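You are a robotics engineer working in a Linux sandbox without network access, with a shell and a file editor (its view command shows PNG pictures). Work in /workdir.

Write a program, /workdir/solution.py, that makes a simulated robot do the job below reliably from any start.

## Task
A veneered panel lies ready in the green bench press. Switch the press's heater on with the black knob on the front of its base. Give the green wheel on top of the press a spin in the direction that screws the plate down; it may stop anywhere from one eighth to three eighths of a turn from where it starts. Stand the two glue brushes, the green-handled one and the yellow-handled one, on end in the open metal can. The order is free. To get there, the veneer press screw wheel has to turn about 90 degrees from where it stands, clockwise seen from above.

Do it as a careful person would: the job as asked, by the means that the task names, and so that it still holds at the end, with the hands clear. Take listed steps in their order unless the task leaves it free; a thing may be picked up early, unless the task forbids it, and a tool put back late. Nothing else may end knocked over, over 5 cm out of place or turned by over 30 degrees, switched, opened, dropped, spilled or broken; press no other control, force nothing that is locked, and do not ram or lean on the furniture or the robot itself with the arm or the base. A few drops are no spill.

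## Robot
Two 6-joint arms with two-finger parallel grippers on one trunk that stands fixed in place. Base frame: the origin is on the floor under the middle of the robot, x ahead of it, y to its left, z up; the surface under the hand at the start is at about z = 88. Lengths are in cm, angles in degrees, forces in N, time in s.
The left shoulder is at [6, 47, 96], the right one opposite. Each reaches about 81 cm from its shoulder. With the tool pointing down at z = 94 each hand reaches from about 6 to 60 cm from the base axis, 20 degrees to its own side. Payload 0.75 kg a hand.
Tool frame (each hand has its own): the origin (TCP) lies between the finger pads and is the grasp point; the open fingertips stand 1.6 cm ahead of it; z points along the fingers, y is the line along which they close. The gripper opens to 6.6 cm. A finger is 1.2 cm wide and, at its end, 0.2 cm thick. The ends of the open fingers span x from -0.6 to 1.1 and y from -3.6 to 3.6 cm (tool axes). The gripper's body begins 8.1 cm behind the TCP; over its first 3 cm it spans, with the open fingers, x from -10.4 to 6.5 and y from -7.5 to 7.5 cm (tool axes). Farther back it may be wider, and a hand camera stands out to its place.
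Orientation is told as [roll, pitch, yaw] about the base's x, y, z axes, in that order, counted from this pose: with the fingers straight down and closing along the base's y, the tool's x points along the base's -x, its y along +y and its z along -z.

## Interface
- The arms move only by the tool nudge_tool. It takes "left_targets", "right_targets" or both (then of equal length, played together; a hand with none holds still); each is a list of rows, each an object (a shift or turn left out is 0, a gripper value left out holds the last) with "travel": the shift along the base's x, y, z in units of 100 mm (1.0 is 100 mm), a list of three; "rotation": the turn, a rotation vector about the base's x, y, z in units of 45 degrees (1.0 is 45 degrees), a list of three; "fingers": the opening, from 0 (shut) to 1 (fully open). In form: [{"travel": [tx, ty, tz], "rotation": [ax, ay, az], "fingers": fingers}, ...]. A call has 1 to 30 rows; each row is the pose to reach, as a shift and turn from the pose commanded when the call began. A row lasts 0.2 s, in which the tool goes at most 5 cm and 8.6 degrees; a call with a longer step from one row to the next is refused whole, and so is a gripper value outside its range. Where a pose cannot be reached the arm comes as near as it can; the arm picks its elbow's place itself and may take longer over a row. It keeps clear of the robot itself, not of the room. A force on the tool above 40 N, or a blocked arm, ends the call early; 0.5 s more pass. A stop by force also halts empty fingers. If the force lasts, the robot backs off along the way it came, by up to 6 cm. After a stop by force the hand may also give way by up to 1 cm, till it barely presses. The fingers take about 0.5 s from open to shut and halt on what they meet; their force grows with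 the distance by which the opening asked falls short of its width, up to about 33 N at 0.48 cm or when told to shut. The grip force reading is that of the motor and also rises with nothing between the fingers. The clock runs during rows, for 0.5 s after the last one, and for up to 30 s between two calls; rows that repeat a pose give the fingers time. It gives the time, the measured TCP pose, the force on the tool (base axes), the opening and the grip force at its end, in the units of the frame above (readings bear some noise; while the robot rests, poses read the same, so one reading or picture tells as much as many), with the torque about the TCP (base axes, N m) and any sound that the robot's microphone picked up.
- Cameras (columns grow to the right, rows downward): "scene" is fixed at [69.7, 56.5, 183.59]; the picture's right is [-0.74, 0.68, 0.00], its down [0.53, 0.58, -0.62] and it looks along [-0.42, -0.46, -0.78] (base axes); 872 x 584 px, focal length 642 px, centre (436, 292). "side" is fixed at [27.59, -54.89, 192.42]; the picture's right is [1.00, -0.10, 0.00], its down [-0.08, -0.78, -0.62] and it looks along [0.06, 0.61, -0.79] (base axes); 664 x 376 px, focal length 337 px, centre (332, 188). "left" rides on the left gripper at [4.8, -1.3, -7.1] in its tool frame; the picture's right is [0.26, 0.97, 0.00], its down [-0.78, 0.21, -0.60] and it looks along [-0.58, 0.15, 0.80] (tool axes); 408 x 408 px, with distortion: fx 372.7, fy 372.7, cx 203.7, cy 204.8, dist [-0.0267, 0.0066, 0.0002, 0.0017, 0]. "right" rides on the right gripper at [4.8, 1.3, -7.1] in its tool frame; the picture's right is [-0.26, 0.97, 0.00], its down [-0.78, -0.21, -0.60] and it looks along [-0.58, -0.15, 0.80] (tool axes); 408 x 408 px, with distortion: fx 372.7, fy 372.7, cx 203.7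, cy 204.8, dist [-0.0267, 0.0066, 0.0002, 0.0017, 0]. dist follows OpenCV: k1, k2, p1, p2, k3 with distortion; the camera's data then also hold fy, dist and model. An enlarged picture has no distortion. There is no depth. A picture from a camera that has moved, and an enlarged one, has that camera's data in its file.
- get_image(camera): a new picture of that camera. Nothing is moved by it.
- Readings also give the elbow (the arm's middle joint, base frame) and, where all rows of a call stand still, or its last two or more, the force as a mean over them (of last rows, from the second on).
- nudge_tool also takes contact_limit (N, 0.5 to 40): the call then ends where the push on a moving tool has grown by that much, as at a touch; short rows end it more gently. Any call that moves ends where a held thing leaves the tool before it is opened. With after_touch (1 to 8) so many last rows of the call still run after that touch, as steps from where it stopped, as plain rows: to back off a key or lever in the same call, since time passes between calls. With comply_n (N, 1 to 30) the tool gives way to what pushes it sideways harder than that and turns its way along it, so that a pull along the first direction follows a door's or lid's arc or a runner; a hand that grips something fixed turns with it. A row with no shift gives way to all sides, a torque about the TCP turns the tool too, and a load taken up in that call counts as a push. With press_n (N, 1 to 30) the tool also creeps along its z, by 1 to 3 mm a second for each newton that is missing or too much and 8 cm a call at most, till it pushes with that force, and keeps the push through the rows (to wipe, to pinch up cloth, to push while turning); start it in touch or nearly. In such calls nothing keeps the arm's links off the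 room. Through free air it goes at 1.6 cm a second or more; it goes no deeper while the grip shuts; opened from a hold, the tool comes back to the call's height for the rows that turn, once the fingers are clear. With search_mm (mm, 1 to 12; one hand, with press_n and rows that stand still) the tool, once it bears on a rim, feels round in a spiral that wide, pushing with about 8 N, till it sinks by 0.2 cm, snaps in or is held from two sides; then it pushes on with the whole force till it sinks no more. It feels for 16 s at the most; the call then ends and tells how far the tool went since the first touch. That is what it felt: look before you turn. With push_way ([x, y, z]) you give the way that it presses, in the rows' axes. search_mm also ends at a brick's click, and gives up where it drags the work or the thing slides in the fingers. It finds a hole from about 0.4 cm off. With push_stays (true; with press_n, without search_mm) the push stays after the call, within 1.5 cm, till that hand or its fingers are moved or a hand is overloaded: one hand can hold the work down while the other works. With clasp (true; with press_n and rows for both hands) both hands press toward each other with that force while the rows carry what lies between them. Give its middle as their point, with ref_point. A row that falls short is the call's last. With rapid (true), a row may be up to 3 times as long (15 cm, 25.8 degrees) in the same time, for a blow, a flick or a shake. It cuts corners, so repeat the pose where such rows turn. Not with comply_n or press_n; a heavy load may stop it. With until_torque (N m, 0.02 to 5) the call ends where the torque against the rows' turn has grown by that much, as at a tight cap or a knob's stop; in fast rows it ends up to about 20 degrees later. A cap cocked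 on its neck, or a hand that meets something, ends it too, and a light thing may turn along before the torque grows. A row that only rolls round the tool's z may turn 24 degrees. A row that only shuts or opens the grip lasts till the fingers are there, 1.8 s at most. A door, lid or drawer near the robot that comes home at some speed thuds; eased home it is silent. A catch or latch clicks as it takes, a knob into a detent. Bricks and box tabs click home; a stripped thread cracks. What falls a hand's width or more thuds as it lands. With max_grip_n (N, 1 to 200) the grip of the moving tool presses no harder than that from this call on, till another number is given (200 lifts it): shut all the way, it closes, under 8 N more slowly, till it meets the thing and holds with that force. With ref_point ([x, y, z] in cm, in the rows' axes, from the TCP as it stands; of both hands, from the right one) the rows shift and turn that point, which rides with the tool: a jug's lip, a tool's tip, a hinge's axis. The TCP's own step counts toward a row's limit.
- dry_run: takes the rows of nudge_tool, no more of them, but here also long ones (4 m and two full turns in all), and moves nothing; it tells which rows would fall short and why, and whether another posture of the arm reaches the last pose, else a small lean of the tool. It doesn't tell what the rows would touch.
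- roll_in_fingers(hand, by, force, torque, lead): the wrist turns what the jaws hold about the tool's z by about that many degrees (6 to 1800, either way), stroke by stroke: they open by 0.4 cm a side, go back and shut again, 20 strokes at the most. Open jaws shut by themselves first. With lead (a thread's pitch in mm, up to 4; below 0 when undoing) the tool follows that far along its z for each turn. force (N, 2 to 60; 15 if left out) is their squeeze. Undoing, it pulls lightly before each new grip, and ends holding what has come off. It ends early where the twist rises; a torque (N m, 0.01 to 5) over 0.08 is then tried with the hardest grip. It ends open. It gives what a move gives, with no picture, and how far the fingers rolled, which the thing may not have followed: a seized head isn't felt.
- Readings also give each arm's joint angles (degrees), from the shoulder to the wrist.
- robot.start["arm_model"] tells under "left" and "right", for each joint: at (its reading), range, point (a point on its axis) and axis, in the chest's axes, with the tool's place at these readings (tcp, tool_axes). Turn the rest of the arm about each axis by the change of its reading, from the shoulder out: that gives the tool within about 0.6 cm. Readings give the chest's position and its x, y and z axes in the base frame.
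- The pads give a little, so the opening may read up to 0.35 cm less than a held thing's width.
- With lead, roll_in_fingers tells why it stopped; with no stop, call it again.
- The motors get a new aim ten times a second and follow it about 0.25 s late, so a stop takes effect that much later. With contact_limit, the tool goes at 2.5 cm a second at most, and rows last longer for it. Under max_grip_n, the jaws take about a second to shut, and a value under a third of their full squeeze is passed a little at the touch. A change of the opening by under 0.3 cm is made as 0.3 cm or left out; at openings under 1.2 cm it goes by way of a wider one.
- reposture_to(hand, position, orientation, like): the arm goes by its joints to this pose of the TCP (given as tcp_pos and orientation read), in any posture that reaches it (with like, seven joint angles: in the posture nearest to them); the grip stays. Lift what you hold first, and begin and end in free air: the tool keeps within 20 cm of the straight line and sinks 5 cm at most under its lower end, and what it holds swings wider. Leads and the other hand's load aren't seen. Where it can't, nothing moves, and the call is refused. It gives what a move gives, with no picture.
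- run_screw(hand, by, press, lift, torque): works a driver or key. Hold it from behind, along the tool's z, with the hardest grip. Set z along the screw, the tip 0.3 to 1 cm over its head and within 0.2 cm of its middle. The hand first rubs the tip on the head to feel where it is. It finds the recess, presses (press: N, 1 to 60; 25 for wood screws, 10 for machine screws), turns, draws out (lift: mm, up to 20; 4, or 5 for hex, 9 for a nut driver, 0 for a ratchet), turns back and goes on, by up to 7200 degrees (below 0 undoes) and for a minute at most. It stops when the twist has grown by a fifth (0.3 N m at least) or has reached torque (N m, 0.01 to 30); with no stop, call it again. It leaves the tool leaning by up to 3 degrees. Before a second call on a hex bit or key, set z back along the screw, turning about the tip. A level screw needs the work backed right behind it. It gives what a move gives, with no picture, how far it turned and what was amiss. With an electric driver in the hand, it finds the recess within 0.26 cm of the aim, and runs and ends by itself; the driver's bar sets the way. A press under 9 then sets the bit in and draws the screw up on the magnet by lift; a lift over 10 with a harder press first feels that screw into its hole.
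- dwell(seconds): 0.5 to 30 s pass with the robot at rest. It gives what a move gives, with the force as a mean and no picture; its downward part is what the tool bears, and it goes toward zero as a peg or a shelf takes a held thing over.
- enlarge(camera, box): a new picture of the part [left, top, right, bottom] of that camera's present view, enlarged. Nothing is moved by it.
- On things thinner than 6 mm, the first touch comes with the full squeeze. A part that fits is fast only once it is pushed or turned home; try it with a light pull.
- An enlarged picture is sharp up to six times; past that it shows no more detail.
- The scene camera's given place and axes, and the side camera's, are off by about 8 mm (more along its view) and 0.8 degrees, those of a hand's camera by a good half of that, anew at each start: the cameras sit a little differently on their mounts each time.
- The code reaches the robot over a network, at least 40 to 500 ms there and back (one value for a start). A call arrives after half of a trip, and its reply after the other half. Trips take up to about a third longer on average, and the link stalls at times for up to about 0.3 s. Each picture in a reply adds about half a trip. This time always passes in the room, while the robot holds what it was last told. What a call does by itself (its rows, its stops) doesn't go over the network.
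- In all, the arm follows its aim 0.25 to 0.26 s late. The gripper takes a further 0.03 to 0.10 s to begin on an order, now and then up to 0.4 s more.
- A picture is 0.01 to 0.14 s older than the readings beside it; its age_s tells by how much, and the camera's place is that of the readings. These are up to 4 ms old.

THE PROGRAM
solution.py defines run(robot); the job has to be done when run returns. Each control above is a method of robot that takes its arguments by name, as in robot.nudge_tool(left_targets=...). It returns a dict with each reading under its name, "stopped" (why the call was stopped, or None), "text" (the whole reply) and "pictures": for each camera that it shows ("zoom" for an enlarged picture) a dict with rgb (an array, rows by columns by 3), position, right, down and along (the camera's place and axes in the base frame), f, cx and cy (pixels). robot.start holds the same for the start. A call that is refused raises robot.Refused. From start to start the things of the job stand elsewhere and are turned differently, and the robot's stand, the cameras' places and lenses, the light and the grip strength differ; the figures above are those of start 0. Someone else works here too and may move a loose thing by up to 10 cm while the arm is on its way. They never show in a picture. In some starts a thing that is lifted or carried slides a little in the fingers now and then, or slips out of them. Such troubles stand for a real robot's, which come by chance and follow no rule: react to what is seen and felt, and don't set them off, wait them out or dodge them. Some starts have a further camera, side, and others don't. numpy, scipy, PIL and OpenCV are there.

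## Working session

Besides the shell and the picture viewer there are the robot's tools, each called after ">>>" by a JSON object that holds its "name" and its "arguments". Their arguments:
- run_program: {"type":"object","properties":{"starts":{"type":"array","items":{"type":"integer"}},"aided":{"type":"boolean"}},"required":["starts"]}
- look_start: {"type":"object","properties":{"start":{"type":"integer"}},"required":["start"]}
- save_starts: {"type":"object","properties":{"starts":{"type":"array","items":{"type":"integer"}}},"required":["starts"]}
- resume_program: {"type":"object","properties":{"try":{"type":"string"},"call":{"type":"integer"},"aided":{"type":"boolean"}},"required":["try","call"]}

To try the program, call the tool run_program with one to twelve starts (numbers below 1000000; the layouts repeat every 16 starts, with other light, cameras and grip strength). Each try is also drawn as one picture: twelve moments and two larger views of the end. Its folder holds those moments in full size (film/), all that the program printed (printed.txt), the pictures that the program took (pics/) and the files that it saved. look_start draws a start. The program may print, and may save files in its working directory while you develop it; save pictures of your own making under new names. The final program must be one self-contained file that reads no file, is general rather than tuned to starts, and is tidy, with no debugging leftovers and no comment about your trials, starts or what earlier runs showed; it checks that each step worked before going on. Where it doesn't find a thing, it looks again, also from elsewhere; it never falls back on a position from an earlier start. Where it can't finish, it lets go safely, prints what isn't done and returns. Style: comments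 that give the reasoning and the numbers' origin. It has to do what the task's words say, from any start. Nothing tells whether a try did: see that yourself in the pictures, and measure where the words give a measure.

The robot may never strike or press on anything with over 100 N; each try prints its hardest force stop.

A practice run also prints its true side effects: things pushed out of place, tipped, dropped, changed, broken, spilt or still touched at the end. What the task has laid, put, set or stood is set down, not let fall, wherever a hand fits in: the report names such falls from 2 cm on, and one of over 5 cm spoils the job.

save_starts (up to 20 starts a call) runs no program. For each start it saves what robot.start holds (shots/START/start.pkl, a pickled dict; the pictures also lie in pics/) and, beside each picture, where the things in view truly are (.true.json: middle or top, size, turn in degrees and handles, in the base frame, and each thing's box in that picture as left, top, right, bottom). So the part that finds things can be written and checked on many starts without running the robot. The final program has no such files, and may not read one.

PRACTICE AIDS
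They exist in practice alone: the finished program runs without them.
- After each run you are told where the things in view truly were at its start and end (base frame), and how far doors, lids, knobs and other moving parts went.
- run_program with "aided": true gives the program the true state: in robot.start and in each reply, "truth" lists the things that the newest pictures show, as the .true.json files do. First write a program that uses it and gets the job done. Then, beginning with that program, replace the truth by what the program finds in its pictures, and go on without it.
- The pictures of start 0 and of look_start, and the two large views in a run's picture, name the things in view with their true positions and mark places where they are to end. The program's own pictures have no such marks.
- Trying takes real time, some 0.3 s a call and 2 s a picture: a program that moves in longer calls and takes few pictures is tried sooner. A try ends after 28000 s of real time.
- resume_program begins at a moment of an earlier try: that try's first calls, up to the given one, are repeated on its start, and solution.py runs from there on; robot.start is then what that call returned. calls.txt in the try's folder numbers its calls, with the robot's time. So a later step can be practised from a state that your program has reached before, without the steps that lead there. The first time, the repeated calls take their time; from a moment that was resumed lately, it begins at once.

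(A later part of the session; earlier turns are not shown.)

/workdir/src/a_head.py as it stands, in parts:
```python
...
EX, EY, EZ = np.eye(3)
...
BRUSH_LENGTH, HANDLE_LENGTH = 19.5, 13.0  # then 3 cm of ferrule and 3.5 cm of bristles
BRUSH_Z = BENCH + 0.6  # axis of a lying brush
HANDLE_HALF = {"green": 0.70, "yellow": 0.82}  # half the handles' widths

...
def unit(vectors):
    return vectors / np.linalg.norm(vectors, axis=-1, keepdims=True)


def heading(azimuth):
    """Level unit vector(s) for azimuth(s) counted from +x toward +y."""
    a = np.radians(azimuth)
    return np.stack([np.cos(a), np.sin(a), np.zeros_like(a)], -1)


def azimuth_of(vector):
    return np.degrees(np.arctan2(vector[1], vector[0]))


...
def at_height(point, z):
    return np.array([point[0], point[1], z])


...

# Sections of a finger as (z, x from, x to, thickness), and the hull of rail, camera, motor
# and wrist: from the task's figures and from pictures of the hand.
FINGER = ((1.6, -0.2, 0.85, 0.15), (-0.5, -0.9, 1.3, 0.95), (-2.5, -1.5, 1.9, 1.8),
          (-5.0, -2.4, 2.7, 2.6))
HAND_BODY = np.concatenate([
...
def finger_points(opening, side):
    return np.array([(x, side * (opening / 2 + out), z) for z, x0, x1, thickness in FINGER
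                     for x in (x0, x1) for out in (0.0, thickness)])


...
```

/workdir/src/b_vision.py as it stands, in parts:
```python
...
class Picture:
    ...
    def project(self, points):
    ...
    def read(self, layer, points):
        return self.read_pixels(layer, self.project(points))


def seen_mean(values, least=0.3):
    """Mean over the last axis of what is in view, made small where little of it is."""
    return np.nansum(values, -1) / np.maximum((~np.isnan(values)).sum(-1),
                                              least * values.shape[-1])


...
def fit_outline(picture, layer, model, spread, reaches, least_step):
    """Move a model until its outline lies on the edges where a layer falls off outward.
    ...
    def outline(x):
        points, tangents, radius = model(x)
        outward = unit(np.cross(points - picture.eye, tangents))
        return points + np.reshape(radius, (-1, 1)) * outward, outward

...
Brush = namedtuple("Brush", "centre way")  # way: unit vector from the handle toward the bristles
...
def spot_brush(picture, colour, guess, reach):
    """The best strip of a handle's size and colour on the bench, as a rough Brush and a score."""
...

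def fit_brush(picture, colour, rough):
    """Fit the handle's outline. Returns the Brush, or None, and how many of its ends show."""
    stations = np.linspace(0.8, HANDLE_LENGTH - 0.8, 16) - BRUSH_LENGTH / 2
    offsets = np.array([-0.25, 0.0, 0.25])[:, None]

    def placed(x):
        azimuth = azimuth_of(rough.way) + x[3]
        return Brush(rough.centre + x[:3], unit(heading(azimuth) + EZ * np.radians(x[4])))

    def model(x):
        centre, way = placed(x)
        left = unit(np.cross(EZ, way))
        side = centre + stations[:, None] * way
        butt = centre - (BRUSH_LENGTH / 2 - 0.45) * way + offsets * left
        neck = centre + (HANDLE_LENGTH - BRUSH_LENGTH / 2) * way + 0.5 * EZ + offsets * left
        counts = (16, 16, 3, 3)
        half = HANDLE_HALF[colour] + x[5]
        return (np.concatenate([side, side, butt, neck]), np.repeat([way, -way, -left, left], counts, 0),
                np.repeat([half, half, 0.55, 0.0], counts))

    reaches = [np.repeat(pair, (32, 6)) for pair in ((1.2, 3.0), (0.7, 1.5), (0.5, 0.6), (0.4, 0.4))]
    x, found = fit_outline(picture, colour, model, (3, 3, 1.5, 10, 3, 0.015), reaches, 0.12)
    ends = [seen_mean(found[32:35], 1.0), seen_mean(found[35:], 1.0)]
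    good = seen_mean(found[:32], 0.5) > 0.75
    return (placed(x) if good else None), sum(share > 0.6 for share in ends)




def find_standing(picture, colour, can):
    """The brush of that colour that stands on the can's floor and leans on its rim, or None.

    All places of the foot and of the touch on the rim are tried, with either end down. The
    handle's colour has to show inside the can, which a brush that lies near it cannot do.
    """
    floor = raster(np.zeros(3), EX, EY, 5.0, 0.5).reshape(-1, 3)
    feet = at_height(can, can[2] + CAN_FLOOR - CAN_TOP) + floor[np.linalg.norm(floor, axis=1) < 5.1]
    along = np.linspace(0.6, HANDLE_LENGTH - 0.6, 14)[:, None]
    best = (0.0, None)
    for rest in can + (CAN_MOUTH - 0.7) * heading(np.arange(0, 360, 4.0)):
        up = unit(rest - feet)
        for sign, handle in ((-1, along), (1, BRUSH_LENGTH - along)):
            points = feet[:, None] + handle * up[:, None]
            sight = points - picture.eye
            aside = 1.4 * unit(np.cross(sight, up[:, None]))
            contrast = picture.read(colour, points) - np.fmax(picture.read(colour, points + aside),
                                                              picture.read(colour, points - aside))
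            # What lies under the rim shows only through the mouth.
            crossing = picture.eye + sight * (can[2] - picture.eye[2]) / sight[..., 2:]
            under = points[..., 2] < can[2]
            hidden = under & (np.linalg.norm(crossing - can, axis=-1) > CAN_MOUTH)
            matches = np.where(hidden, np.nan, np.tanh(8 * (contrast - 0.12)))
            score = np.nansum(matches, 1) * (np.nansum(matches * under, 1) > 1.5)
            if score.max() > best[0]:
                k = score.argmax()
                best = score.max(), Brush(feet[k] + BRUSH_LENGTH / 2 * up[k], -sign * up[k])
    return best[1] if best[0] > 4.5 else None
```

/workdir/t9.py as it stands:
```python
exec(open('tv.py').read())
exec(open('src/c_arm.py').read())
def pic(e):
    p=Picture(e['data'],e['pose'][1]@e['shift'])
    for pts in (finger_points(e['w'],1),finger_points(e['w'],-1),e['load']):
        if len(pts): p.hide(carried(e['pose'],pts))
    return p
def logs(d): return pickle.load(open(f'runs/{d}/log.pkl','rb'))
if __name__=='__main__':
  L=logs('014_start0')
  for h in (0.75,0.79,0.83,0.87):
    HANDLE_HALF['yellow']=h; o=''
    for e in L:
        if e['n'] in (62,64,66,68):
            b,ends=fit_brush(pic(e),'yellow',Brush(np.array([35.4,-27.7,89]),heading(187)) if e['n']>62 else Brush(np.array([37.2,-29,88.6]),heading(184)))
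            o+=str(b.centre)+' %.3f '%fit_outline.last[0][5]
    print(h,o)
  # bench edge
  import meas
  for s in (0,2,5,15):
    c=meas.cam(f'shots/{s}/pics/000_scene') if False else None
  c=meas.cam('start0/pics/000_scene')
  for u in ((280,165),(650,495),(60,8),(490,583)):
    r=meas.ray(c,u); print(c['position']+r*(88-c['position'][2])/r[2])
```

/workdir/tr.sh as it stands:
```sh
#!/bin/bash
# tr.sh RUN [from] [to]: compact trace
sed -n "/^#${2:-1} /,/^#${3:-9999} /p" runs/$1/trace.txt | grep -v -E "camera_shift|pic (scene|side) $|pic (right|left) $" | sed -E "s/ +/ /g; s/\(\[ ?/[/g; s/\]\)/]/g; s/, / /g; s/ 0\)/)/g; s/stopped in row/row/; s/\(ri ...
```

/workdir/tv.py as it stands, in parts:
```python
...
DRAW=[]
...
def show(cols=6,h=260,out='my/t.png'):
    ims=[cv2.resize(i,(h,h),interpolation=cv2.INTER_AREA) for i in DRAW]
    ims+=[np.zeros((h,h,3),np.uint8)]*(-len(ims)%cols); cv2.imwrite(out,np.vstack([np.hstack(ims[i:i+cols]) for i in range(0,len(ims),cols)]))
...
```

```bash
cd /workdir && ./tr.sh 015_start4 7 60
```

```text
#7 travel r t10 n9 p [ 32.6 -23.31 113.51] F [-10 -10 -8] w 6.59 q [ 42 1 74 0 105 6] 
 spot_brush green -> ([44.  -17.3 88.6] -180 0.71)
 fit_brush green -> ([43.48 -17.7  89.78] [-1.  0.01 0.09]) (2))| x [-0.51 5.25 0.02] on 38/38
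 find_can -> None| x [ 0.71 -0.42] on 11/34
 spot_brush yellow -> ([37.53 -22.48 88.6 ] -12 0.64)
 plan_grip -> Grip(sign=1 length=14.5 tilt=0 lean=-10 slope=(0.0))
#9 travel r t17 n22 p [ 47.73 -20.37 104.97] F [-19 -10 -7] w 6.59 q [ 29 26 55 9 96 -150] 
 spot_brush green -> ([44.03 -17.5  88.6 ] -180 0.65)
 fit_brush green -> ([45.68 -18.36 91.1 ] [-1.  0.04 0. ]) (1))| x [-2.15 0.21 0.01] on 20/20
#11 pick_brush r t19 n4 p [ 50.22 -19.74 99.55] F [3 2 6] w 4.99 q [ 28 29 61 9 84 -150] 
 fit_brush green -> ([46.37 -18.64 90.95] [-1.  0.05 0.01]) (1))| x [-0.67 0.58 0. ] on 28/28
#13 pick_brush r t21 n3 p [ 50.85 -19.51 94.42] F [2 2 5] w 4.99 q [ 28 32 66 9 77 -150] 
 fit_brush green -> ([46.65 -18.88 90.39] [-1.  0.06 0.01]) (1))| x [-0.62 0.79 -0. ] on 30/30
#15 settle r t23 n3 p [ 51. -19.74 93.36] F [2 2 6] w 4.99 q [ 28 32 67 9 75 -151] 
#16 feel_down r t26 n13 p [ 50.99 -19.78 91.2 ] F [2 1 6] w 4.99 q [ 28 33 70 9 72 -151] press_n=3 
#17 set_fingers r t29 n3 p [ 51.07 -19.84 91.08] F [-9 -6 3] w 0.00 q [ 28 34 70 9 72 -151] 
#18 pic right [('g' [45.3 -18.9 88.6] 0.0) ('b' [35.7 -8.0 93.5] 169.0) ('h' [38.7 -24.4 88.6] 171.0)]
#19 set_fingers r t31 n3 p [ 51.07 -19.84 91.06] F [-1 -1 5] w 5.02 q [ 28 34 70 9 72 -151] 
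#20 pick_brush r t33 n6 p [ 51.19 -21.62 104.34] F [-8 -4 -8] w 5.02 q [ 26 33 45 9 98 -149] 
TROUBLE the fingers missed it
#21 travel r t38 n22 p [ 25.25 -27.1 115.08] F [10 10 8] w 6.59 q [ 47 -11 85 -1 110 8] 
 spot_brush yellow -> ([37.31 -22.65 88.6 ] -12 0.59)
 fit_brush yellow -> ([37.32 -22.75 88.09] [0.98 -0.18 -0.04]) (2))| x [ 1.53 -2.49 0.01] on 38/38
 find_can -> [34.95 -7.04 99.79]| x [3.62 2.1 ] on 32/32
 spot_brush green -> ([43.78 -17.78 88.6 ] -180 0.69)
 plan_grip -> Grip(sign=1 length=16.8 tilt=30 lean=0 slope=(1.1035540501027943))
#23 travel r t42 n10 p [ 16.04 -19.48 104.86] F [0 7 6] w 6.59 q [ 90 -11 110 -30 88 103] 
 spot_brush yellow -> ([33.8  -24.42 88.6 ] -12 0.49)
 fit_brush yellow -> ([36.73 -25.65 86.43] [0.98 -0.2  -0.06]) (2))| x [ 0.33 -3.73 -0. ] on 38/38
#25 pick_brush r t45 n7 p [ 24.5 -23.03 95.42] F [-2 0 7] w 4.99 q [ 72 -10 128 -34 62 100] 
 fit_brush yellow -> ([37.22 -25.65 87.09] [0.97 -0.22 -0. ]) (1))| x [-1.2 -0.06 -0. ] on 33/38
#27 pick_brush r t47 n4 p [ 29.94 -24.26 90.47] F [-6 -6 3] w 4.99 q [ 60 -1 129 -38 50 98] 
 fit_brush yellow -> ([37.32 -25.55 87.68] [0.97 -0.23 -0. ]) (1))| x [-0.57 -0.29 -0.01] on 32/35
#29 settle r t49 n2 p [ 30.24 -23.92 90.65] F [ -5 -10 0] w 4.99 q [ 60 -1 128 -38 50 98] 
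#30 feel_down r t52 n13 p [ 30.49 -23.65 89.39] F [-1 0 8] w 4.98 q [ 60 1 129 -40 48 100] press_n=3 
#31 set_fingers r t54 n3 p [ 30.54 -23.63 89.35] F [0 3 9] w 1.50 q [ 60 1 129 -41 48 101] 
#32 pic right [('g' [45.3 -18.9 88.6] 0.0) ('b' [35.7 -8.0 93.5] 169.0) ('h' [38.7 -24.1 88.6] 170.0)]
#33 pick_brush r t58 n12 p [ 16.87 -20.75 102.59] F [ 2 3 -9] w 1.50 q [ 88 -11 114 -29 86 105] 
#34 travel r t65 n30 p [ 17.6 -6.12 117.77] F [ 1 -14 -7] w 1.50 q [ 97 0 85 -56 83 -95] 
#35 travel r t66 n2 p [ 17.44 -5.74 117.88] F [ 1 -14 -8] w 1.50 q [ 97 0 84 -56 83 -102] 
#36 pic right [('g' [45.3 -18.9 88.6] 0.0) ('b' [35.7 -8.0 93.5] 169.0) ('h' [19.2 -4.9 111.3] 175.0 94)]
 find_can -> [33.91 -8.84 96.39]| x [0.07 3.81] on 44/44
#37 stand_brush r t68 n4 p [ 30.78 -4.78 118.26] F [ -4 -15 -8] w 1.50 q [ 78 6 79 -57 71 -126] 
#38 pic right [('g' [45.3 -18.9 88.6] 0.0) ('b' [35.7 -8.0 93.5] 169.0) ('h' [33.6 -5.6 112.0] 131.0 96)]
 over_can -> False
#39 stand_brush r t71 n9 p [ 31.23 -4.75 108.56] F [-1 1 6] w 1.50 q [ 78 8 96 -64 62 -108] 
#40 feel_down r t76 n19 p [ 31.33 -4.79 104.04] F [-2 2 8] w 1.50 q [ 78 10 102 -70 58 -99] press_n=3 
#41 pic right [('g' [45.3 -18.9 88.6] 0.0) ('b' [35.7 -8.0 93.5] 169.0) ('h' [34.0 -5.0 97.9] 134.0 97)]
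 over_can -> False
#42 set_fingers r t78 n3 p [ 31.33 -4.82 103.72] F [0 0 6] w 2.40 q [ 78 10 102 -70 58 -98] 
#43 set_fingers r t79 n3 p [ 31.32 -4.81 103.63] F [-1 1 6] w 3.60 q [ 78 10 102 -70 58 -98] 
#44 set_fingers r t81 n3 p [ 31.29 -4.83 103.36] F [ -3 -10 0] w 4.99 q [ 78 11 102 -70 58 -98] 
#45 set_fingers r t82 n3 p [ 31.29 -4.82 103.36] F [ 0 -6 1] w 6.59 q [ 78 11 102 -70 58 -98] 
#46 pic right [('g' [45.3 -18.9 88.6] 0.0) ('b' [35.7 -8.0 93.5] 169.0) ('h' [33.5 -4.7 97.7] 136.0 98)]
#47 stand_brush r t84 n3 p [ 30.53 -2.79 103.16] F [ 1 -15 -2] w 6.59 q [ 80 14 98 -70 60 -98] 
#48 stand_brush r t87 n9 p [ 24.53 -3.19 113.99] F [ 1 2 -8] w 6.59 q [ 88 8 85 -62 76 -115] 
#49 travel r t93 n26 p [ 20.96 -20.27 122.61] F [2 8 4] w 6.59 q [ 62 -5 63 -2 116 9] 
 find_can -> [34.01 -6.86 98.92]| x [2.68 2.85] on 65/72
 find_standing green -> [29.91 -5.3  96.81] [0.37 0.35 -0.86])
 find_standing yellow -> [32.62 -2.2  97.56] [0.35 -0.02 -0.94])
#51 travel r t97 n11 p [ 30.22 -47.75 116.44] F [12 1 11] w 6.59 q [ -2 -19 89 0 110 -1] 
```

```bash
cd /workdir && W=150 ./tr.sh 015_start2 7 70 | grep -v -E "spot_brush|set_fingers.*w [2-6]\.|travel"; W=150 ./tr.sh 015_start0 63 72 | grep -E "feel|set_f|STOP|pic"
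cat > t11.py <<'EOF'
exec(open('t9.py').read().split("if __name__")[0])
ims=[]
for a in sys.argv[1:]:
    d,ns=a.split(':'); L={e['n']:e for e in logs(d)}
    for n in ns.split(','):
        im=np.array(L[int(n)]['data']['rgb'])[:,:,::-1].copy(); cv2.putText(im,d[4:]+' #'+n,(3,18),0,0.6,(0,0,255),2); DRAW.append(im)
show(min(5,len(DRAW)),280 if len(DRAW)>4 else 350)
EOF
python3 t11.py 015_start0:18,47,23,26,35 015_start4:32,38,41,46,50
```

```text
 fit_brush green -> ([50.24 -15.7  89.18] [0.89 -0.45 -0.05]) (2))| x [ 1.12 -2.8 0.02] on 38/38
 find_can -> [48.21 -0.5 99.8 ]| x [ 1.86 -1.17] on 32/32
 plan_grip -> Grip(sign=1 length=16.8 tilt=30 lean=20 slope=(1.1035540501027943))
 fit_brush green -> ([48.  -14.76 89.58] [0.89 -0.44 -0.06]) (2))| x [ 1.72 -3.68 0.01] on 38/38
#11 pick_brush r t18 n5 p [ 35.45 -11.86 99.07] F [0 1 5] w 5.00 q [ 62 7 102 -37 54 113] 
 fit_brush green -> ([46.85 -14.4  89.99] [0.89 -0.46 0. ]) (1))| x [-1.09 0.2 0. ] on 31/35
#13 pick_brush r t20 n4 p [ 39.59 -12.61 92.8 ] F [ -8 -10 1] w 5.00 q [ 57 16 102 -39 47 113] 
 fit_brush green -> ([46.76 -14.48 89.54] [0.89 -0.46 0.01]) (1))| x [-0.08 0.44 0. ] on 31/34
#15 settle r t21 n2 p [ 39.95 -12.06 92.39] F [ -7 -13 0] w 5.00 q [ 57 17 101 -40 47 114] 
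#16 feel_down r t24 n13 p [ 40.14 -11.67 90.83] F [-1 1 10] w 5.02 q [ 57 19 102 -43 44 118] press_n=3 
#17 set_fingers r t26 n3 p [ 40.16 -11.69 90.66] F [2 4 8] w 1.57 q [ 57 19 102 -44 44 119] 
#18 pic right [('g' [49.5 -16.3 88.6] 153.0 2) ('b' [47.4 -0.9 93.5] -84.0) ('h' [53.1 -27.0 88.6] 178.0)]
#19 pick_brush r t30 n12 p [ 25.57 -9.66 102.68] F [ 2 2 -8] w 1.47 q [ 78 6 96 -36 73 118] 
#21 pic right [('g' [41.1 -14.4 109.2] 124.0 89) ('b' [47.4 -0.9 93.5] -84.0) ('h' [53.1 -27.0 88.6] 178.0)]
 find_can -> [47.74 -1.4 99.59]| x [-0.14 -1.12] on 47/47
#22 stand_brush r t36 n4 p [ 43.01 -2.87 117.64] F [-14 -13 -8] w 1.47 q [ 37 18 64 49 59 105] 
#23 pic right [('g' [45.6 -3.6 108.3] 133.0 72) ('b' [47.4 -0.9 93.5] -84.0) ('h' [53.1 -27.0 88.6] 178.0)]
 over_can -> False
#24 stand_brush r t39 n9 p [ 43.21 -2.63 108.04] F [6 4 4] w 1.47 q [38 18 82 59 47 86] 
#25 feel_down r t44 n19 p [ 42.96 -2.53 106.3 ] F [ 1 1 10] w 1.47 q [38 18 86 64 45 79] press_n=3 
#26 pic right [('g' [45.9 -3.6 97.4] 133.0 69) ('b' [48.3 -2.9 93.5] -87.0) ('h' [53.1 -27.0 88.6] 178.0)]
 over_can -> True
#31 pic right [('g' [46.2 -1.5 96.3] 125.0 52) ('b' [48.3 -2.9 93.5] -87.0) ('h' [53.1 -27.0 88.6] 178.0)]
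#32 stand_brush r t52 n3 p [ 41.2 -2.48 103.6 ] F [16 12 0] w 6.57 q [39 17 91 66 42 77] 
#33 stand_brush r t54 n10 p [ 40.18 -8.58 117.92] F [ 2 2 -8] w 6.57 q [33 4 82 54 57 95] 
 find_can -> [ 48.51 -2.38 100.18]| x [ 1.73 -0.11] on 66/72
 find_standing green -> [46.46 1.22 98. ] [0.52 -0.06 -0.85])
 find_standing yellow -> None
 fit_brush yellow -> ([53.78 -26.56 89.4 ] [1.  -0.05 -0.02]) (2))| x [ 0.99 -1.24 0.01] on 38/38
 find_can -> None| x [0. 0.17] on 3/36
 plan_grip -> Grip(sign=1 length=14.5 tilt=30 lean=0 slope=(1.1035540501027943))
 fit_brush yellow -> ([53.27 -26.03 89.1 ] [1.  -0.04 0.01]) (2))| x [-2.34 0.77 0. ] on 38/38
#40 pick_brush r t68 n6 p [ 42.57 -25.85 97.89] F [-10 -6 -1] w 4.98 q [ 39 0 111 -26 48 56] 
 fit_brush yellow -> ([53.64 -26.29 88.7 ] [1.  -0.04 0.02]) (1))| x [-0.19 0.93 0. ] on 34/34
#42 pick_brush r t70 n5 p [ 48.56 -26.2 91.96] F [-12 -6 1] w 4.98 q [ 33 13 106 -27 38 54] 
 fit_brush yellow -> ([53.74 -26.43 88.63] [1.  -0.05 -0. ]) (1))| x [-0.16 -0.19 0. ] on 30/30
#44 feel_down r t74 n13 p [ 49.05 -25.96 90.14] F [ 0 3 12] w 4.96 q [ 33 16 107 -30 35 56] press_n=3 
#45 set_fingers r t76 n3 p [ 49.09 -25.89 90.14] F [0 2 7] w 1.49 q [ 33 16 107 -31 35 57] 
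#46 pic right [('g' [46.2 -1.5 96.3] 125.0 52) ('b' [48.3 -2.9 93.5] -87.0) ('h' [53.1 -26.6 88.6] 177.0 1)]
#47 pick_brush r t79 n12 p [ 35.19 -25.61 103.23] F [ 5 4 -5] w 1.47 q [ 48 -11 112 -26 64 59] 
#49 pic right [('g' [46.2 -1.5 96.3] 125.0 52) ('b' [48.3 -2.9 93.5] -87.0) ('h' [32.3 1.0 113.6] 39.0 83)]
 find_can -> [47.75 -1.64 99.32]| x [2.7 0.74] on 51/54
#50 stand_brush r t89 n6 p [ 47.93 -5.01 115.37] F [2 6 1] w 1.47 q [ 55 19 64 -38 54 -125] 
#51 pic right [('g' [46.2 -1.5 96.3] 125.0 52) ('b' [48.3 -2.9 93.5] -87.0) ('h' [49.1 -4.9 111.0] -12.0 83)]
 over_can -> True
#52 stand_brush r t91 n8 p [ 47.83 -5.3 106.04] F [11 16 3] w 1.47 q [ 54 18 83 -51 39 -107] 
#53 feel_down r t96 n19 p [ 47.56 -5.64 102.85] F [1 2 5] w 1.47 q [ 54 19 90 -62 34 -94] press_n=3 
#54 pic right [('g' [46.5 0.5 97.3] 111.0 62) ('b' [48.3 -2.9 93.5] -87.0) ('h' [49.2 -5.6 98.7] -41.0 86)]
 over_can -> True
#59 pic right [('g' [46.7 0.2 96.9] 111.0 58) ('b' [48.3 -2.9 93.5] -87.0) ('h' [51.0 -2.7 96.5] 35.0 54)]
#60 stand_brush r t104 n3 p [ 48.21 -7.53 100.65] F [11 16 -1] w 6.57 q [ 52 18 93 -63 31 -93] 
#61 stand_brush r t107 n10 p [ 42.86 -9.64 115.19] F [ 2 2 -8] w 6.57 q [ 57 4 87 -46 47 -114] 
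 find_can -> [ 48.58 -2.23 100.14]| x [ 1.94 -0.2 ] on 65/72
 find_standing green -> [47.17 1.77 98.42] [0.25 -0.36 -0.9 ])
 find_standing yellow -> [51.57 -1.6  97.41] [-0.51 -0.32 -0.8 ])
#64 pick_brush r t90 n5 p [ 32.01 -31.56 92.33] F [-2 0 6] w 4.96 q [ 41 -18 142 -29 34 54] 
#67 feel_down r t94 n13 p [ 32.17 -31.03 90.63] F [1 1 8] w 4.96 q [ 42 -15 143 -33 30 59] press_n=3 
#68 set_fingers r t96 n3 p [ 32.15 -31.04 90.55] F [-1 -1 7] w 1.66 q [ 42 -14 143 -33 30 59] 
#69 pic right [('g' [44.6 -5.6 96.6] -50.0 117) ('b' [45.0 -8.0 93.5] 0.0) ('h' [36.4 -30.5 88.6] 8.0 1)]
#70 pick_brush r t98 n11 p [ 26.61 -32.07 96.04] F [-2 -1 1] w 0.00 q [ 51 -31 143 -26 49 56] STOP row 6 the held thing left the tool; the commanded p
```

View /workdir/my/t.png

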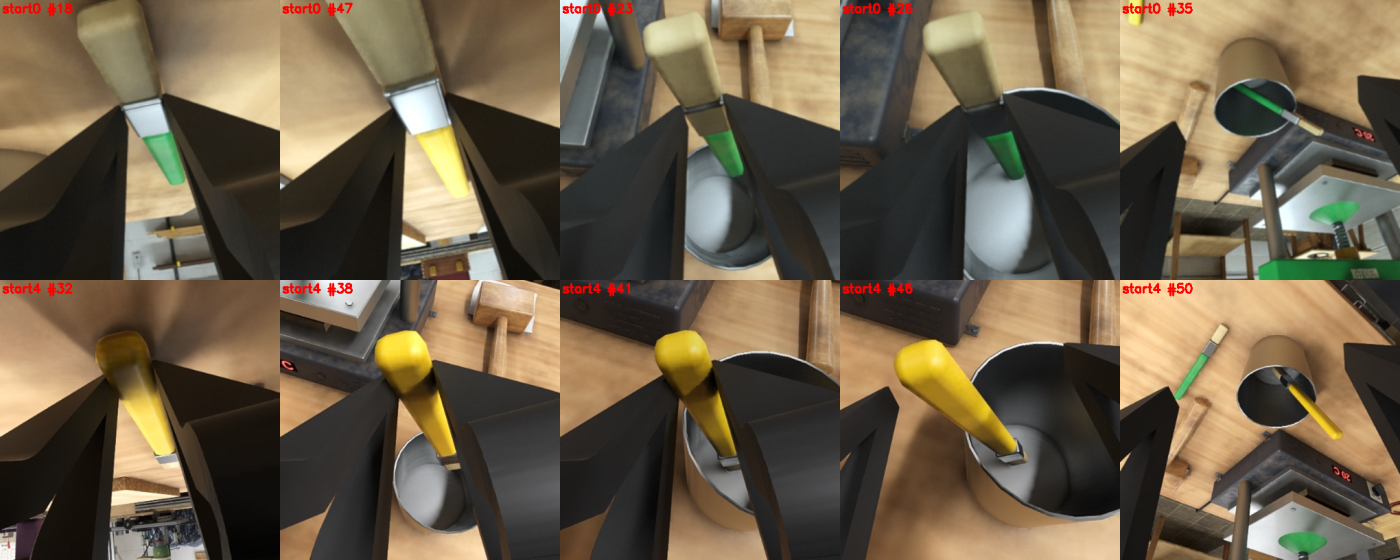

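```bash
cd /workdir && python3 t11.py 015_start2:18,21,23,26,31,46,49,51,54,59
```

```text
(no output)
```

View /workdir/my/t.png

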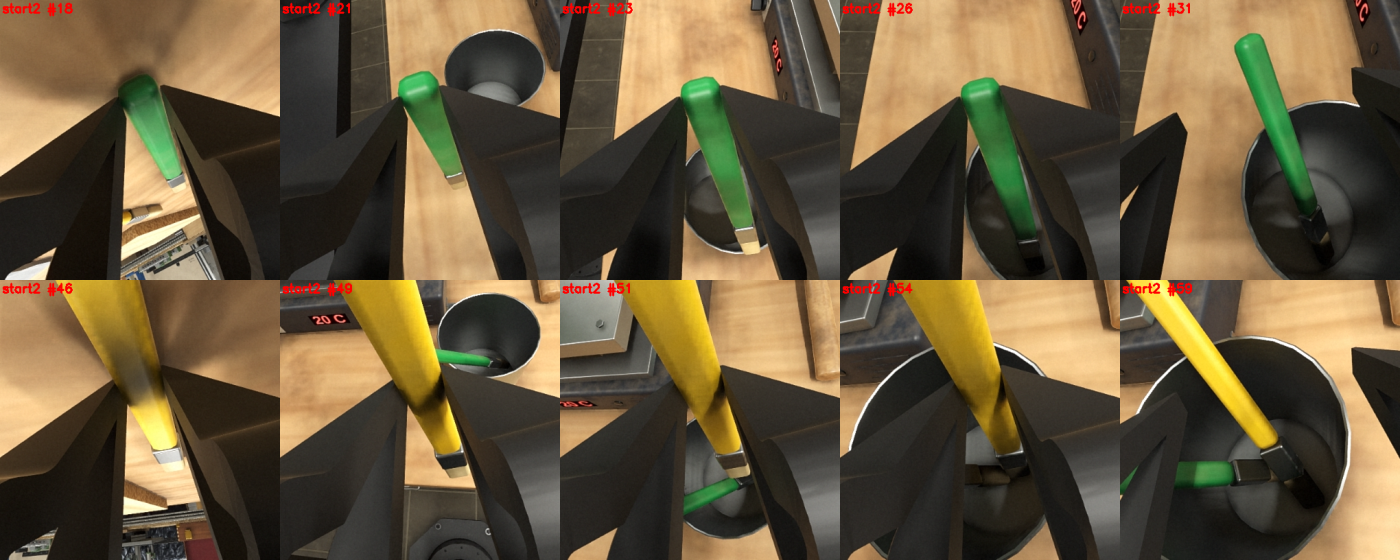

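```bash
cd /workdir && cat > t12.py <<'EOF'
exec(open('t9.py').read().split("if __name__")[0])
for a in sys.argv[1:]:
    d,ns=a.split(':'); L={e['n']:e for e in logs(d)}
    for n in ns.split(','):
        e=L[int(n)]; p=pic(e); im=np.array(e['data']['rgb'])[:,:,::-1].copy(); m=np.isnan(p.layers['bright']); im[m]=im[m]*0.6+np.array([90,0,0])
        for u in p.project(at_height(e['truth']['boiler can']['centre'],99)+5.75*heading(np.arange(0,360,10))): cv2.circle(im,tuple(np.nan_to_num(u).astype(int).tolist()),2,(0,0,255),-1)
        w=p.layers['warm']; print(d,n,'warm pct',np.nanpercentile(w,[2,10,50,90]).round(2))
        DRAW.append(im)
show(min(5,len(DRAW)),280 if len(DRAW)>4 else 350)
EOF
python3 t12.py 015_start4:38,41 015_start2:23,51 015_start0:23
```

```text
015_start4 38 warm pct [-0.03 -0.01  0.45  0.6 ]
015_start4 41 warm pct [-0.03  0.07  0.49  0.6 ]
015_start2 23 warm pct [0.02 0.1  0.32 0.59]
015_start2 51 warm pct [0.01 0.05 0.54 0.63]
015_start0 23 warm pct [-0.13 -0.11  0.33  0.5 ]
```

View /workdir/my/t.png

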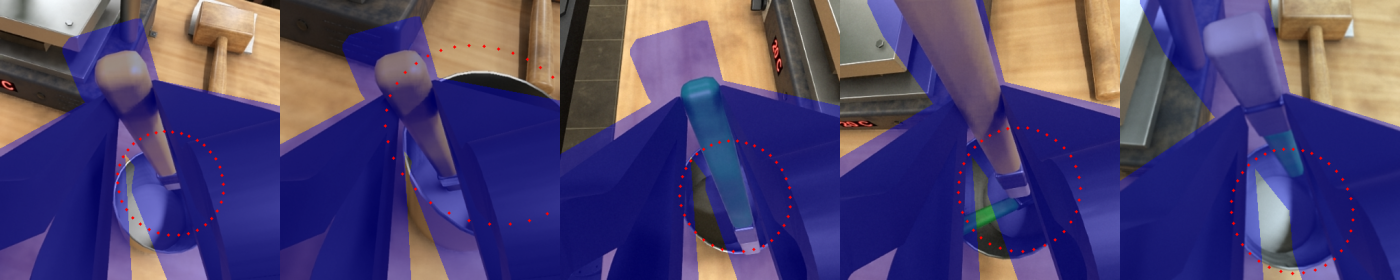

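```bash
cd /workdir && python3 - <<'EOF'
s=open('src/a_head.py').read()
s=s.replace('''# Sections of a finger as (z, x from, x to, thickness), and the hull of rail, camera, motor
# and wrist: from the task's figures and from pictures of the hand.
FINGER = ((1.6, -0.2, 0.85, 0.15), (-0.5, -0.9, 1.3, 0.95), (-2.5, -1.5, 1.9, 1.8),
          (-5.0, -2.4, 2.7, 2.6))''','''# Sections of a finger as (z, x from, x to, y from, y to; y from its pad), and the hull of rail,
# camera, motor and wrist: from the task's figures and from pictures of the hand.
FINGER = ((1.6, -0.2, 0.85, 0.0, 0.15), (-0.5, -0.9, 1.3, 0.1, 0.95), (-2.5, -1.5, 1.9, 0.3, 1.8),
          (-5.0, -2.4, 2.7, 0.5, 2.6))''')
s=s.replace('''for z, x0, x1, thickness in FINGER
                     for x in (x0, x1) for out in (0.0, thickness)])''','''for z, x0, x1, y0, y1 in FINGER
                     for x in (x0, x1) for out in (y0, y1)])''')
open('src/a_head.py','w').write(s)
EOF
python3 t12.py 015_start4:38,41,14,28 015_start2:23,51,14,31 015_start0:23,43 >/dev/null
```

```text
(no output)
```

View /workdir/my/t.png

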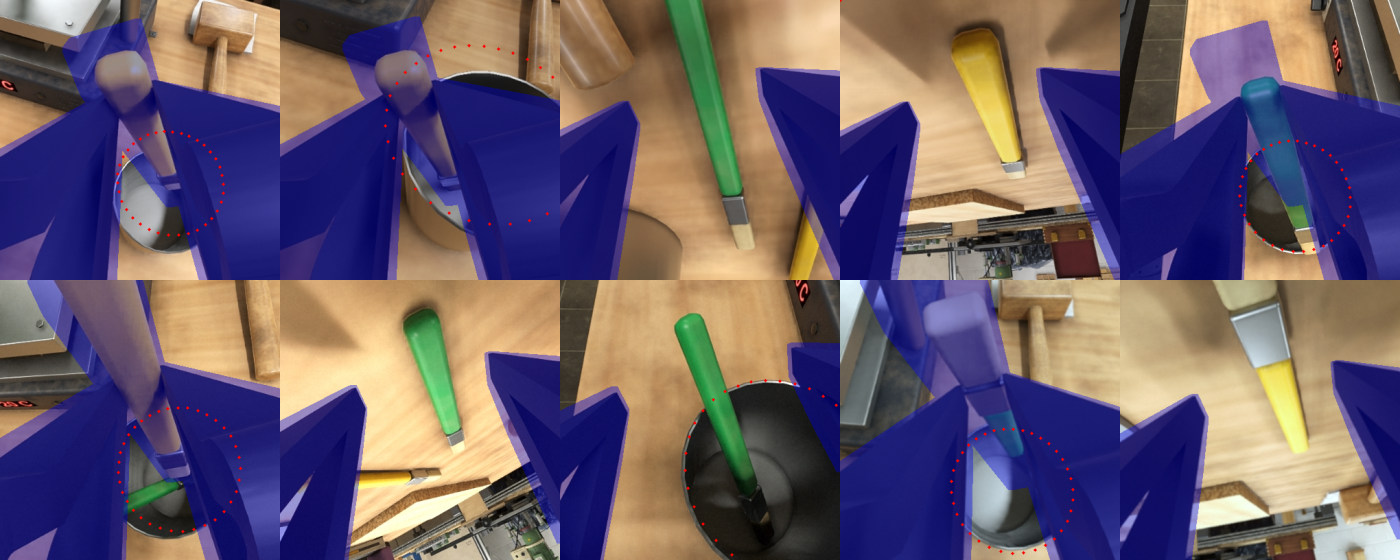

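```bash
cd /workdir && cat > t13.py <<'EOF'
exec(open('t9.py').read().split("if __name__")[0])
for a in sys.argv[1:]:
    d,c,ns=a.split(':'); L={e['n']:e for e in logs(d)}; b=None
    for n in ns.split(','):
        e=L[int(n)]; p=pic(e); t=e['truth']['glue brush' if c=='green' else 'hide glue brush']
        if b is None:
            b=spot_brush(p,c,np.array(t['centre']),8)[0]
            if b.way@heading(t['yaw'])>0: b=Brush(b.centre-6.5*b.way,-b.way)
        b,ends=fit_brush(p,c,b); print(d,c,n,b.centre,ends,fit_outline.last[0][4:],fit_outline.last[1][32:],t['centre'])
show(6,235)
EOF
python3 t13.py 015_start4:green:10,12,14 015_start4:yellow:24,26,28 015_start2:green:10,12,14 015_start2:yellow:39,41,43
```

```text
015_start4 green 10 [ 45.68 -18.36  91.1 ] 1 [0.21 0.01] [nan nan nan  1.  1.  1.] [45.3, -19.0, 88.6]
015_start4 green 12 [ 46.37 -18.64  90.95] 1 [0.58 0.  ] [nan nan nan  1.  1.  1.] [45.3, -19.0, 88.6]
015_start4 green 14 [ 46.65 -18.88  90.39] 1 [ 0.79 -0.  ] [nan nan nan  1.  1.  1.] [45.3, -19.0, 88.6]
015_start4 yellow 24 [ 36.76 -25.66  86.41] 2 [-3.69 -0.  ] [1. 1. 1. 1. 1. 1.] [38.7, -24.4, 88.6]
015_start4 yellow 26 [ 37.23 -25.65  87.09] 1 [-0.05 -0.  ] [0. 0. 0. 1. 1. 1.] [38.7, -24.4, 88.6]
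015_start4 yellow 28 [ 37.32 -25.55  87.68] 1 [-0.28 -0.01] [nan nan nan  1.  1.  1.] [38.7, -24.4, 88.6]
015_start2 green 10 [ 47.99 -14.75  89.58] 2 [-3.69  0.01] [1. 1. 1. 1. 1. 1.] [49.5, -16.2, 88.6]
015_start2 green 12 [ 46.85 -14.4   89.99] 1 [0.2 0. ] [nan nan nan  1.  1.  1.] [49.5, -16.2, 88.6]
015_start2 green 14 [ 46.76 -14.49  89.54] 1 [0.37 0.  ] [nan nan nan  1.  1.  1.] [49.5, -16.2, 88.6]
015_start2 yellow 39 [ 53.27 -26.03  89.1 ] 2 [0.77 0.  ] [1. 1. 1. 1. 1. 1.] [53.1, -27.0, 88.6]
015_start2 yellow 41 [ 53.65 -26.29  88.7 ] 1 [0.93 0.  ] [nan nan nan  1.  1.  1.] [53.1, -27.0, 88.6]
015_start2 yellow 43 [ 53.74 -26.43  88.63] 1 [-0.17  0.  ] [nan nan nan  1.  1.  1.] [53.1, -27.0, 88.6]
```

View /workdir/my/t.png

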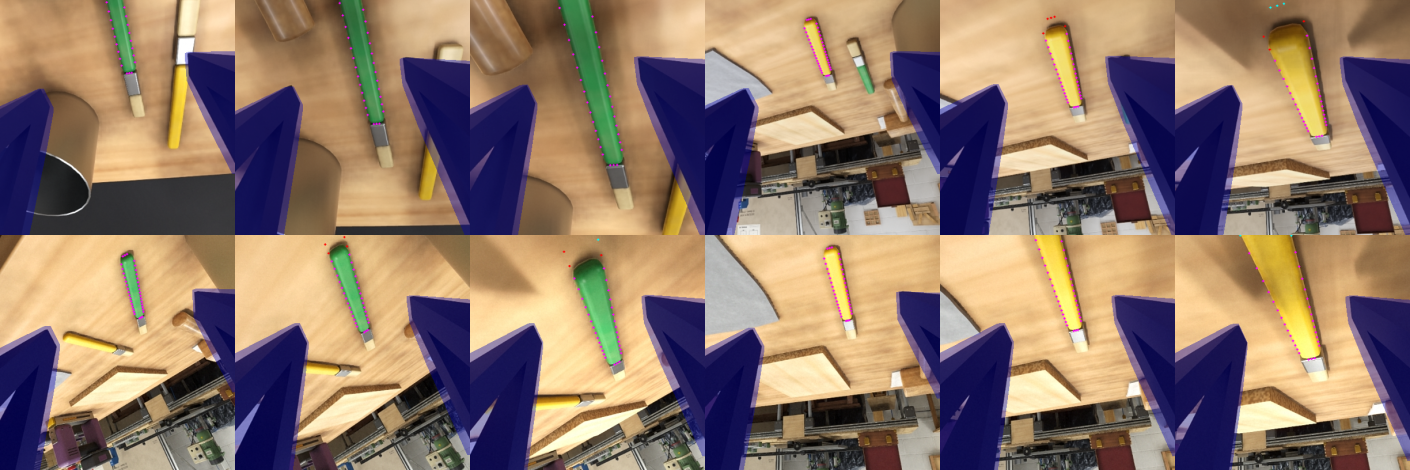

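```bash
cd /workdir && python3 - <<'EOF'
s=open('src/b_vision.py').read()
a=s.index('def fit_brush('); b=s.index('def find_standing(')
s=s[:a]+'''def fit_brush(picture, colour, rough):
    """Fit the handle's outline. Returns the Brush, or None, and how many of its ends show.

    The handle is a box with rounded edges: an inner box, grown by the rounding's radius.
    """
    stations = np.linspace(1.2, HANDLE_LENGTH - 0.8, 16)[:, None] - BRUSH_LENGTH / 2
    offsets = np.linspace(-0.25, 0.25, 6)[:, None]
    counts = (16, 16, 6, 6)

    def placed(x):
        rise = rough.way[2] + np.radians(x[4])
        return Brush(rough.centre + x[:3], unit(heading(azimuth_of(rough.way) + x[3]) + rise * EZ))

    def model(x):
        centre, way = placed(x)
        left = unit(np.cross(EZ, way))
        half = HANDLE_HALF[colour] + x[5] - HANDLE_ROUND
        up = (HANDLE_HEIGHT / 2 - HANDLE_ROUND) * EZ

        def edge(middle, outward, depth):
            """The inner box's upper or lower edge, whichever stands out as seen."""
            middle = middle + depth * outward
            return middle - up * np.tanh(((picture.eye - middle) @ outward))[:, None]

        sides = [edge(centre + stations * way, side * left, half) for side in (-1, 1)]
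        butt = edge(centre + offsets * left, -way, BRUSH_LENGTH / 2 - HANDLE_ROUND)
        neck = centre + (HANDLE_LENGTH - BRUSH_LENGTH / 2) * way + 0.5 * EZ + offsets * left
        return (np.concatenate(sides + [butt, neck]), np.repeat([way, -way, -left, left], counts, 0),
                np.repeat([HANDLE_ROUND] * 3 + [0.0], counts))

    reaches = [np.repeat(pair, (32, 12)) for pair in ((1.2, 2.5), (0.7, 1.5), (0.5, 0.8), (0.4, 0.4))]
    x, found = fit_outline(picture, colour, model, (3, 3, 1.5, 10, 3, 0.03), reaches, 0.12)
    ends = [seen_mean(found[32:38], 1.0), seen_mean(found[38:], 1.0)]
    good = seen_mean(found[:32], 0.5) > 0.75
    return (placed(x) if good else None), sum(share > 0.6 for share in ends)


'''+s[b:]
open('src/b_vision.py','w').write(s)
s=open('src/a_head.py').read()
s=s.replace('''"yellow": 0.82}  # half the handles' widths''','''"yellow": 0.80}  # half the handles' widths
HANDLE_HEIGHT, HANDLE_ROUND = 1.0, 0.35  # and the radius of their edges''')
open('src/a_head.py','w').write(s)
EOF
python3 t13.py 015_start4:green:10,12,14 015_start4:yellow:24,26,28 015_start2:green:10,12,14 015_start2:yellow:39,41,43 015_start0:green:10,12,14 015_start0:yellow:39,41,43 | sed -E 's/\[(nan|1\.|0\.) .*\] \[/[/'
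```

```text
015_start4 green 10 [ 45.21 -18.15  90.17] 1 [0.17 0.02] [45.3, -19.0, 88.6]
015_start4 green 12 [ 45.87 -18.47  90.32] 1 [0.55 0.  ] [45.3, -19.0, 88.6]
015_start4 green 14 [ 46.26 -18.76  90.04] 1 [ 0.65 -0.  ] [45.3, -19.0, 88.6]
015_start4 yellow 24 [ 36.56 -25.6   86.55] 2 [-3.84 -0.  ] [38.7, -24.4, 88.6]
015_start4 yellow 26 [ 37.61 -25.73  87.07] 2 [0.88 0.  ] [38.7, -24.4, 88.6]
015_start4 yellow 28 [ 38.29 -25.81  87.43] 2 [1.38 0.01] [38.7, -24.4, 88.6]
015_start2 green 10 [ 48.84 -14.99  88.96] 2 [-1.81  0.02] [49.5, -16.2, 88.6]
015_start2 green 12 [ 48.63 -15.06  89.11] 2 [-0.76  0.01] [49.5, -16.2, 88.6]
015_start2 green 14 [ 48.89 -15.39  88.83] 2 [1.04 0.03] [49.5, -16.2, 88.6]
015_start2 yellow 39 [ 53.13 -26.02  89.2 ] 2 [0.61 0.01] [53.1, -27.0, 88.6]
015_start2 yellow 41 [ 53.18 -26.25  88.9 ] 1 [1.3 0. ] [53.1, -27.0, 88.6]
015_start2 yellow 43 [ 53.3  -26.38  88.73] 1 [-0.76 -0.01] [53.1, -27.0, 88.6]
015_start0 green 10 [ 33.85 -13.9   88.14] 2 [4.63 0.01] [33.9, -11.6, 88.6]
015_start0 green 12 [ 33.64 -13.45  88.13] 2 [-0.13 -0.  ] [33.9, -11.6, 88.6]
015_start0 green 14 [ 33.59 -12.86  88.09] 2 [-0.65 -0.  ] [33.9, -11.6, 88.6]
015_start0 yellow 39 [ 36.6  -27.74  90.57] 2 [-3.08  0.02] [35.7, -27.2, 88.6]
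015_start0 yellow 41 [ 36.44 -27.52  89.22] 2 [0.72 0.01] [35.7, -27.2, 88.6]
015_start0 yellow 43 [ 36.55 -27.1   88.46] 2 [-0.54  0.02] [35.7, -27.2, 88.6]
```

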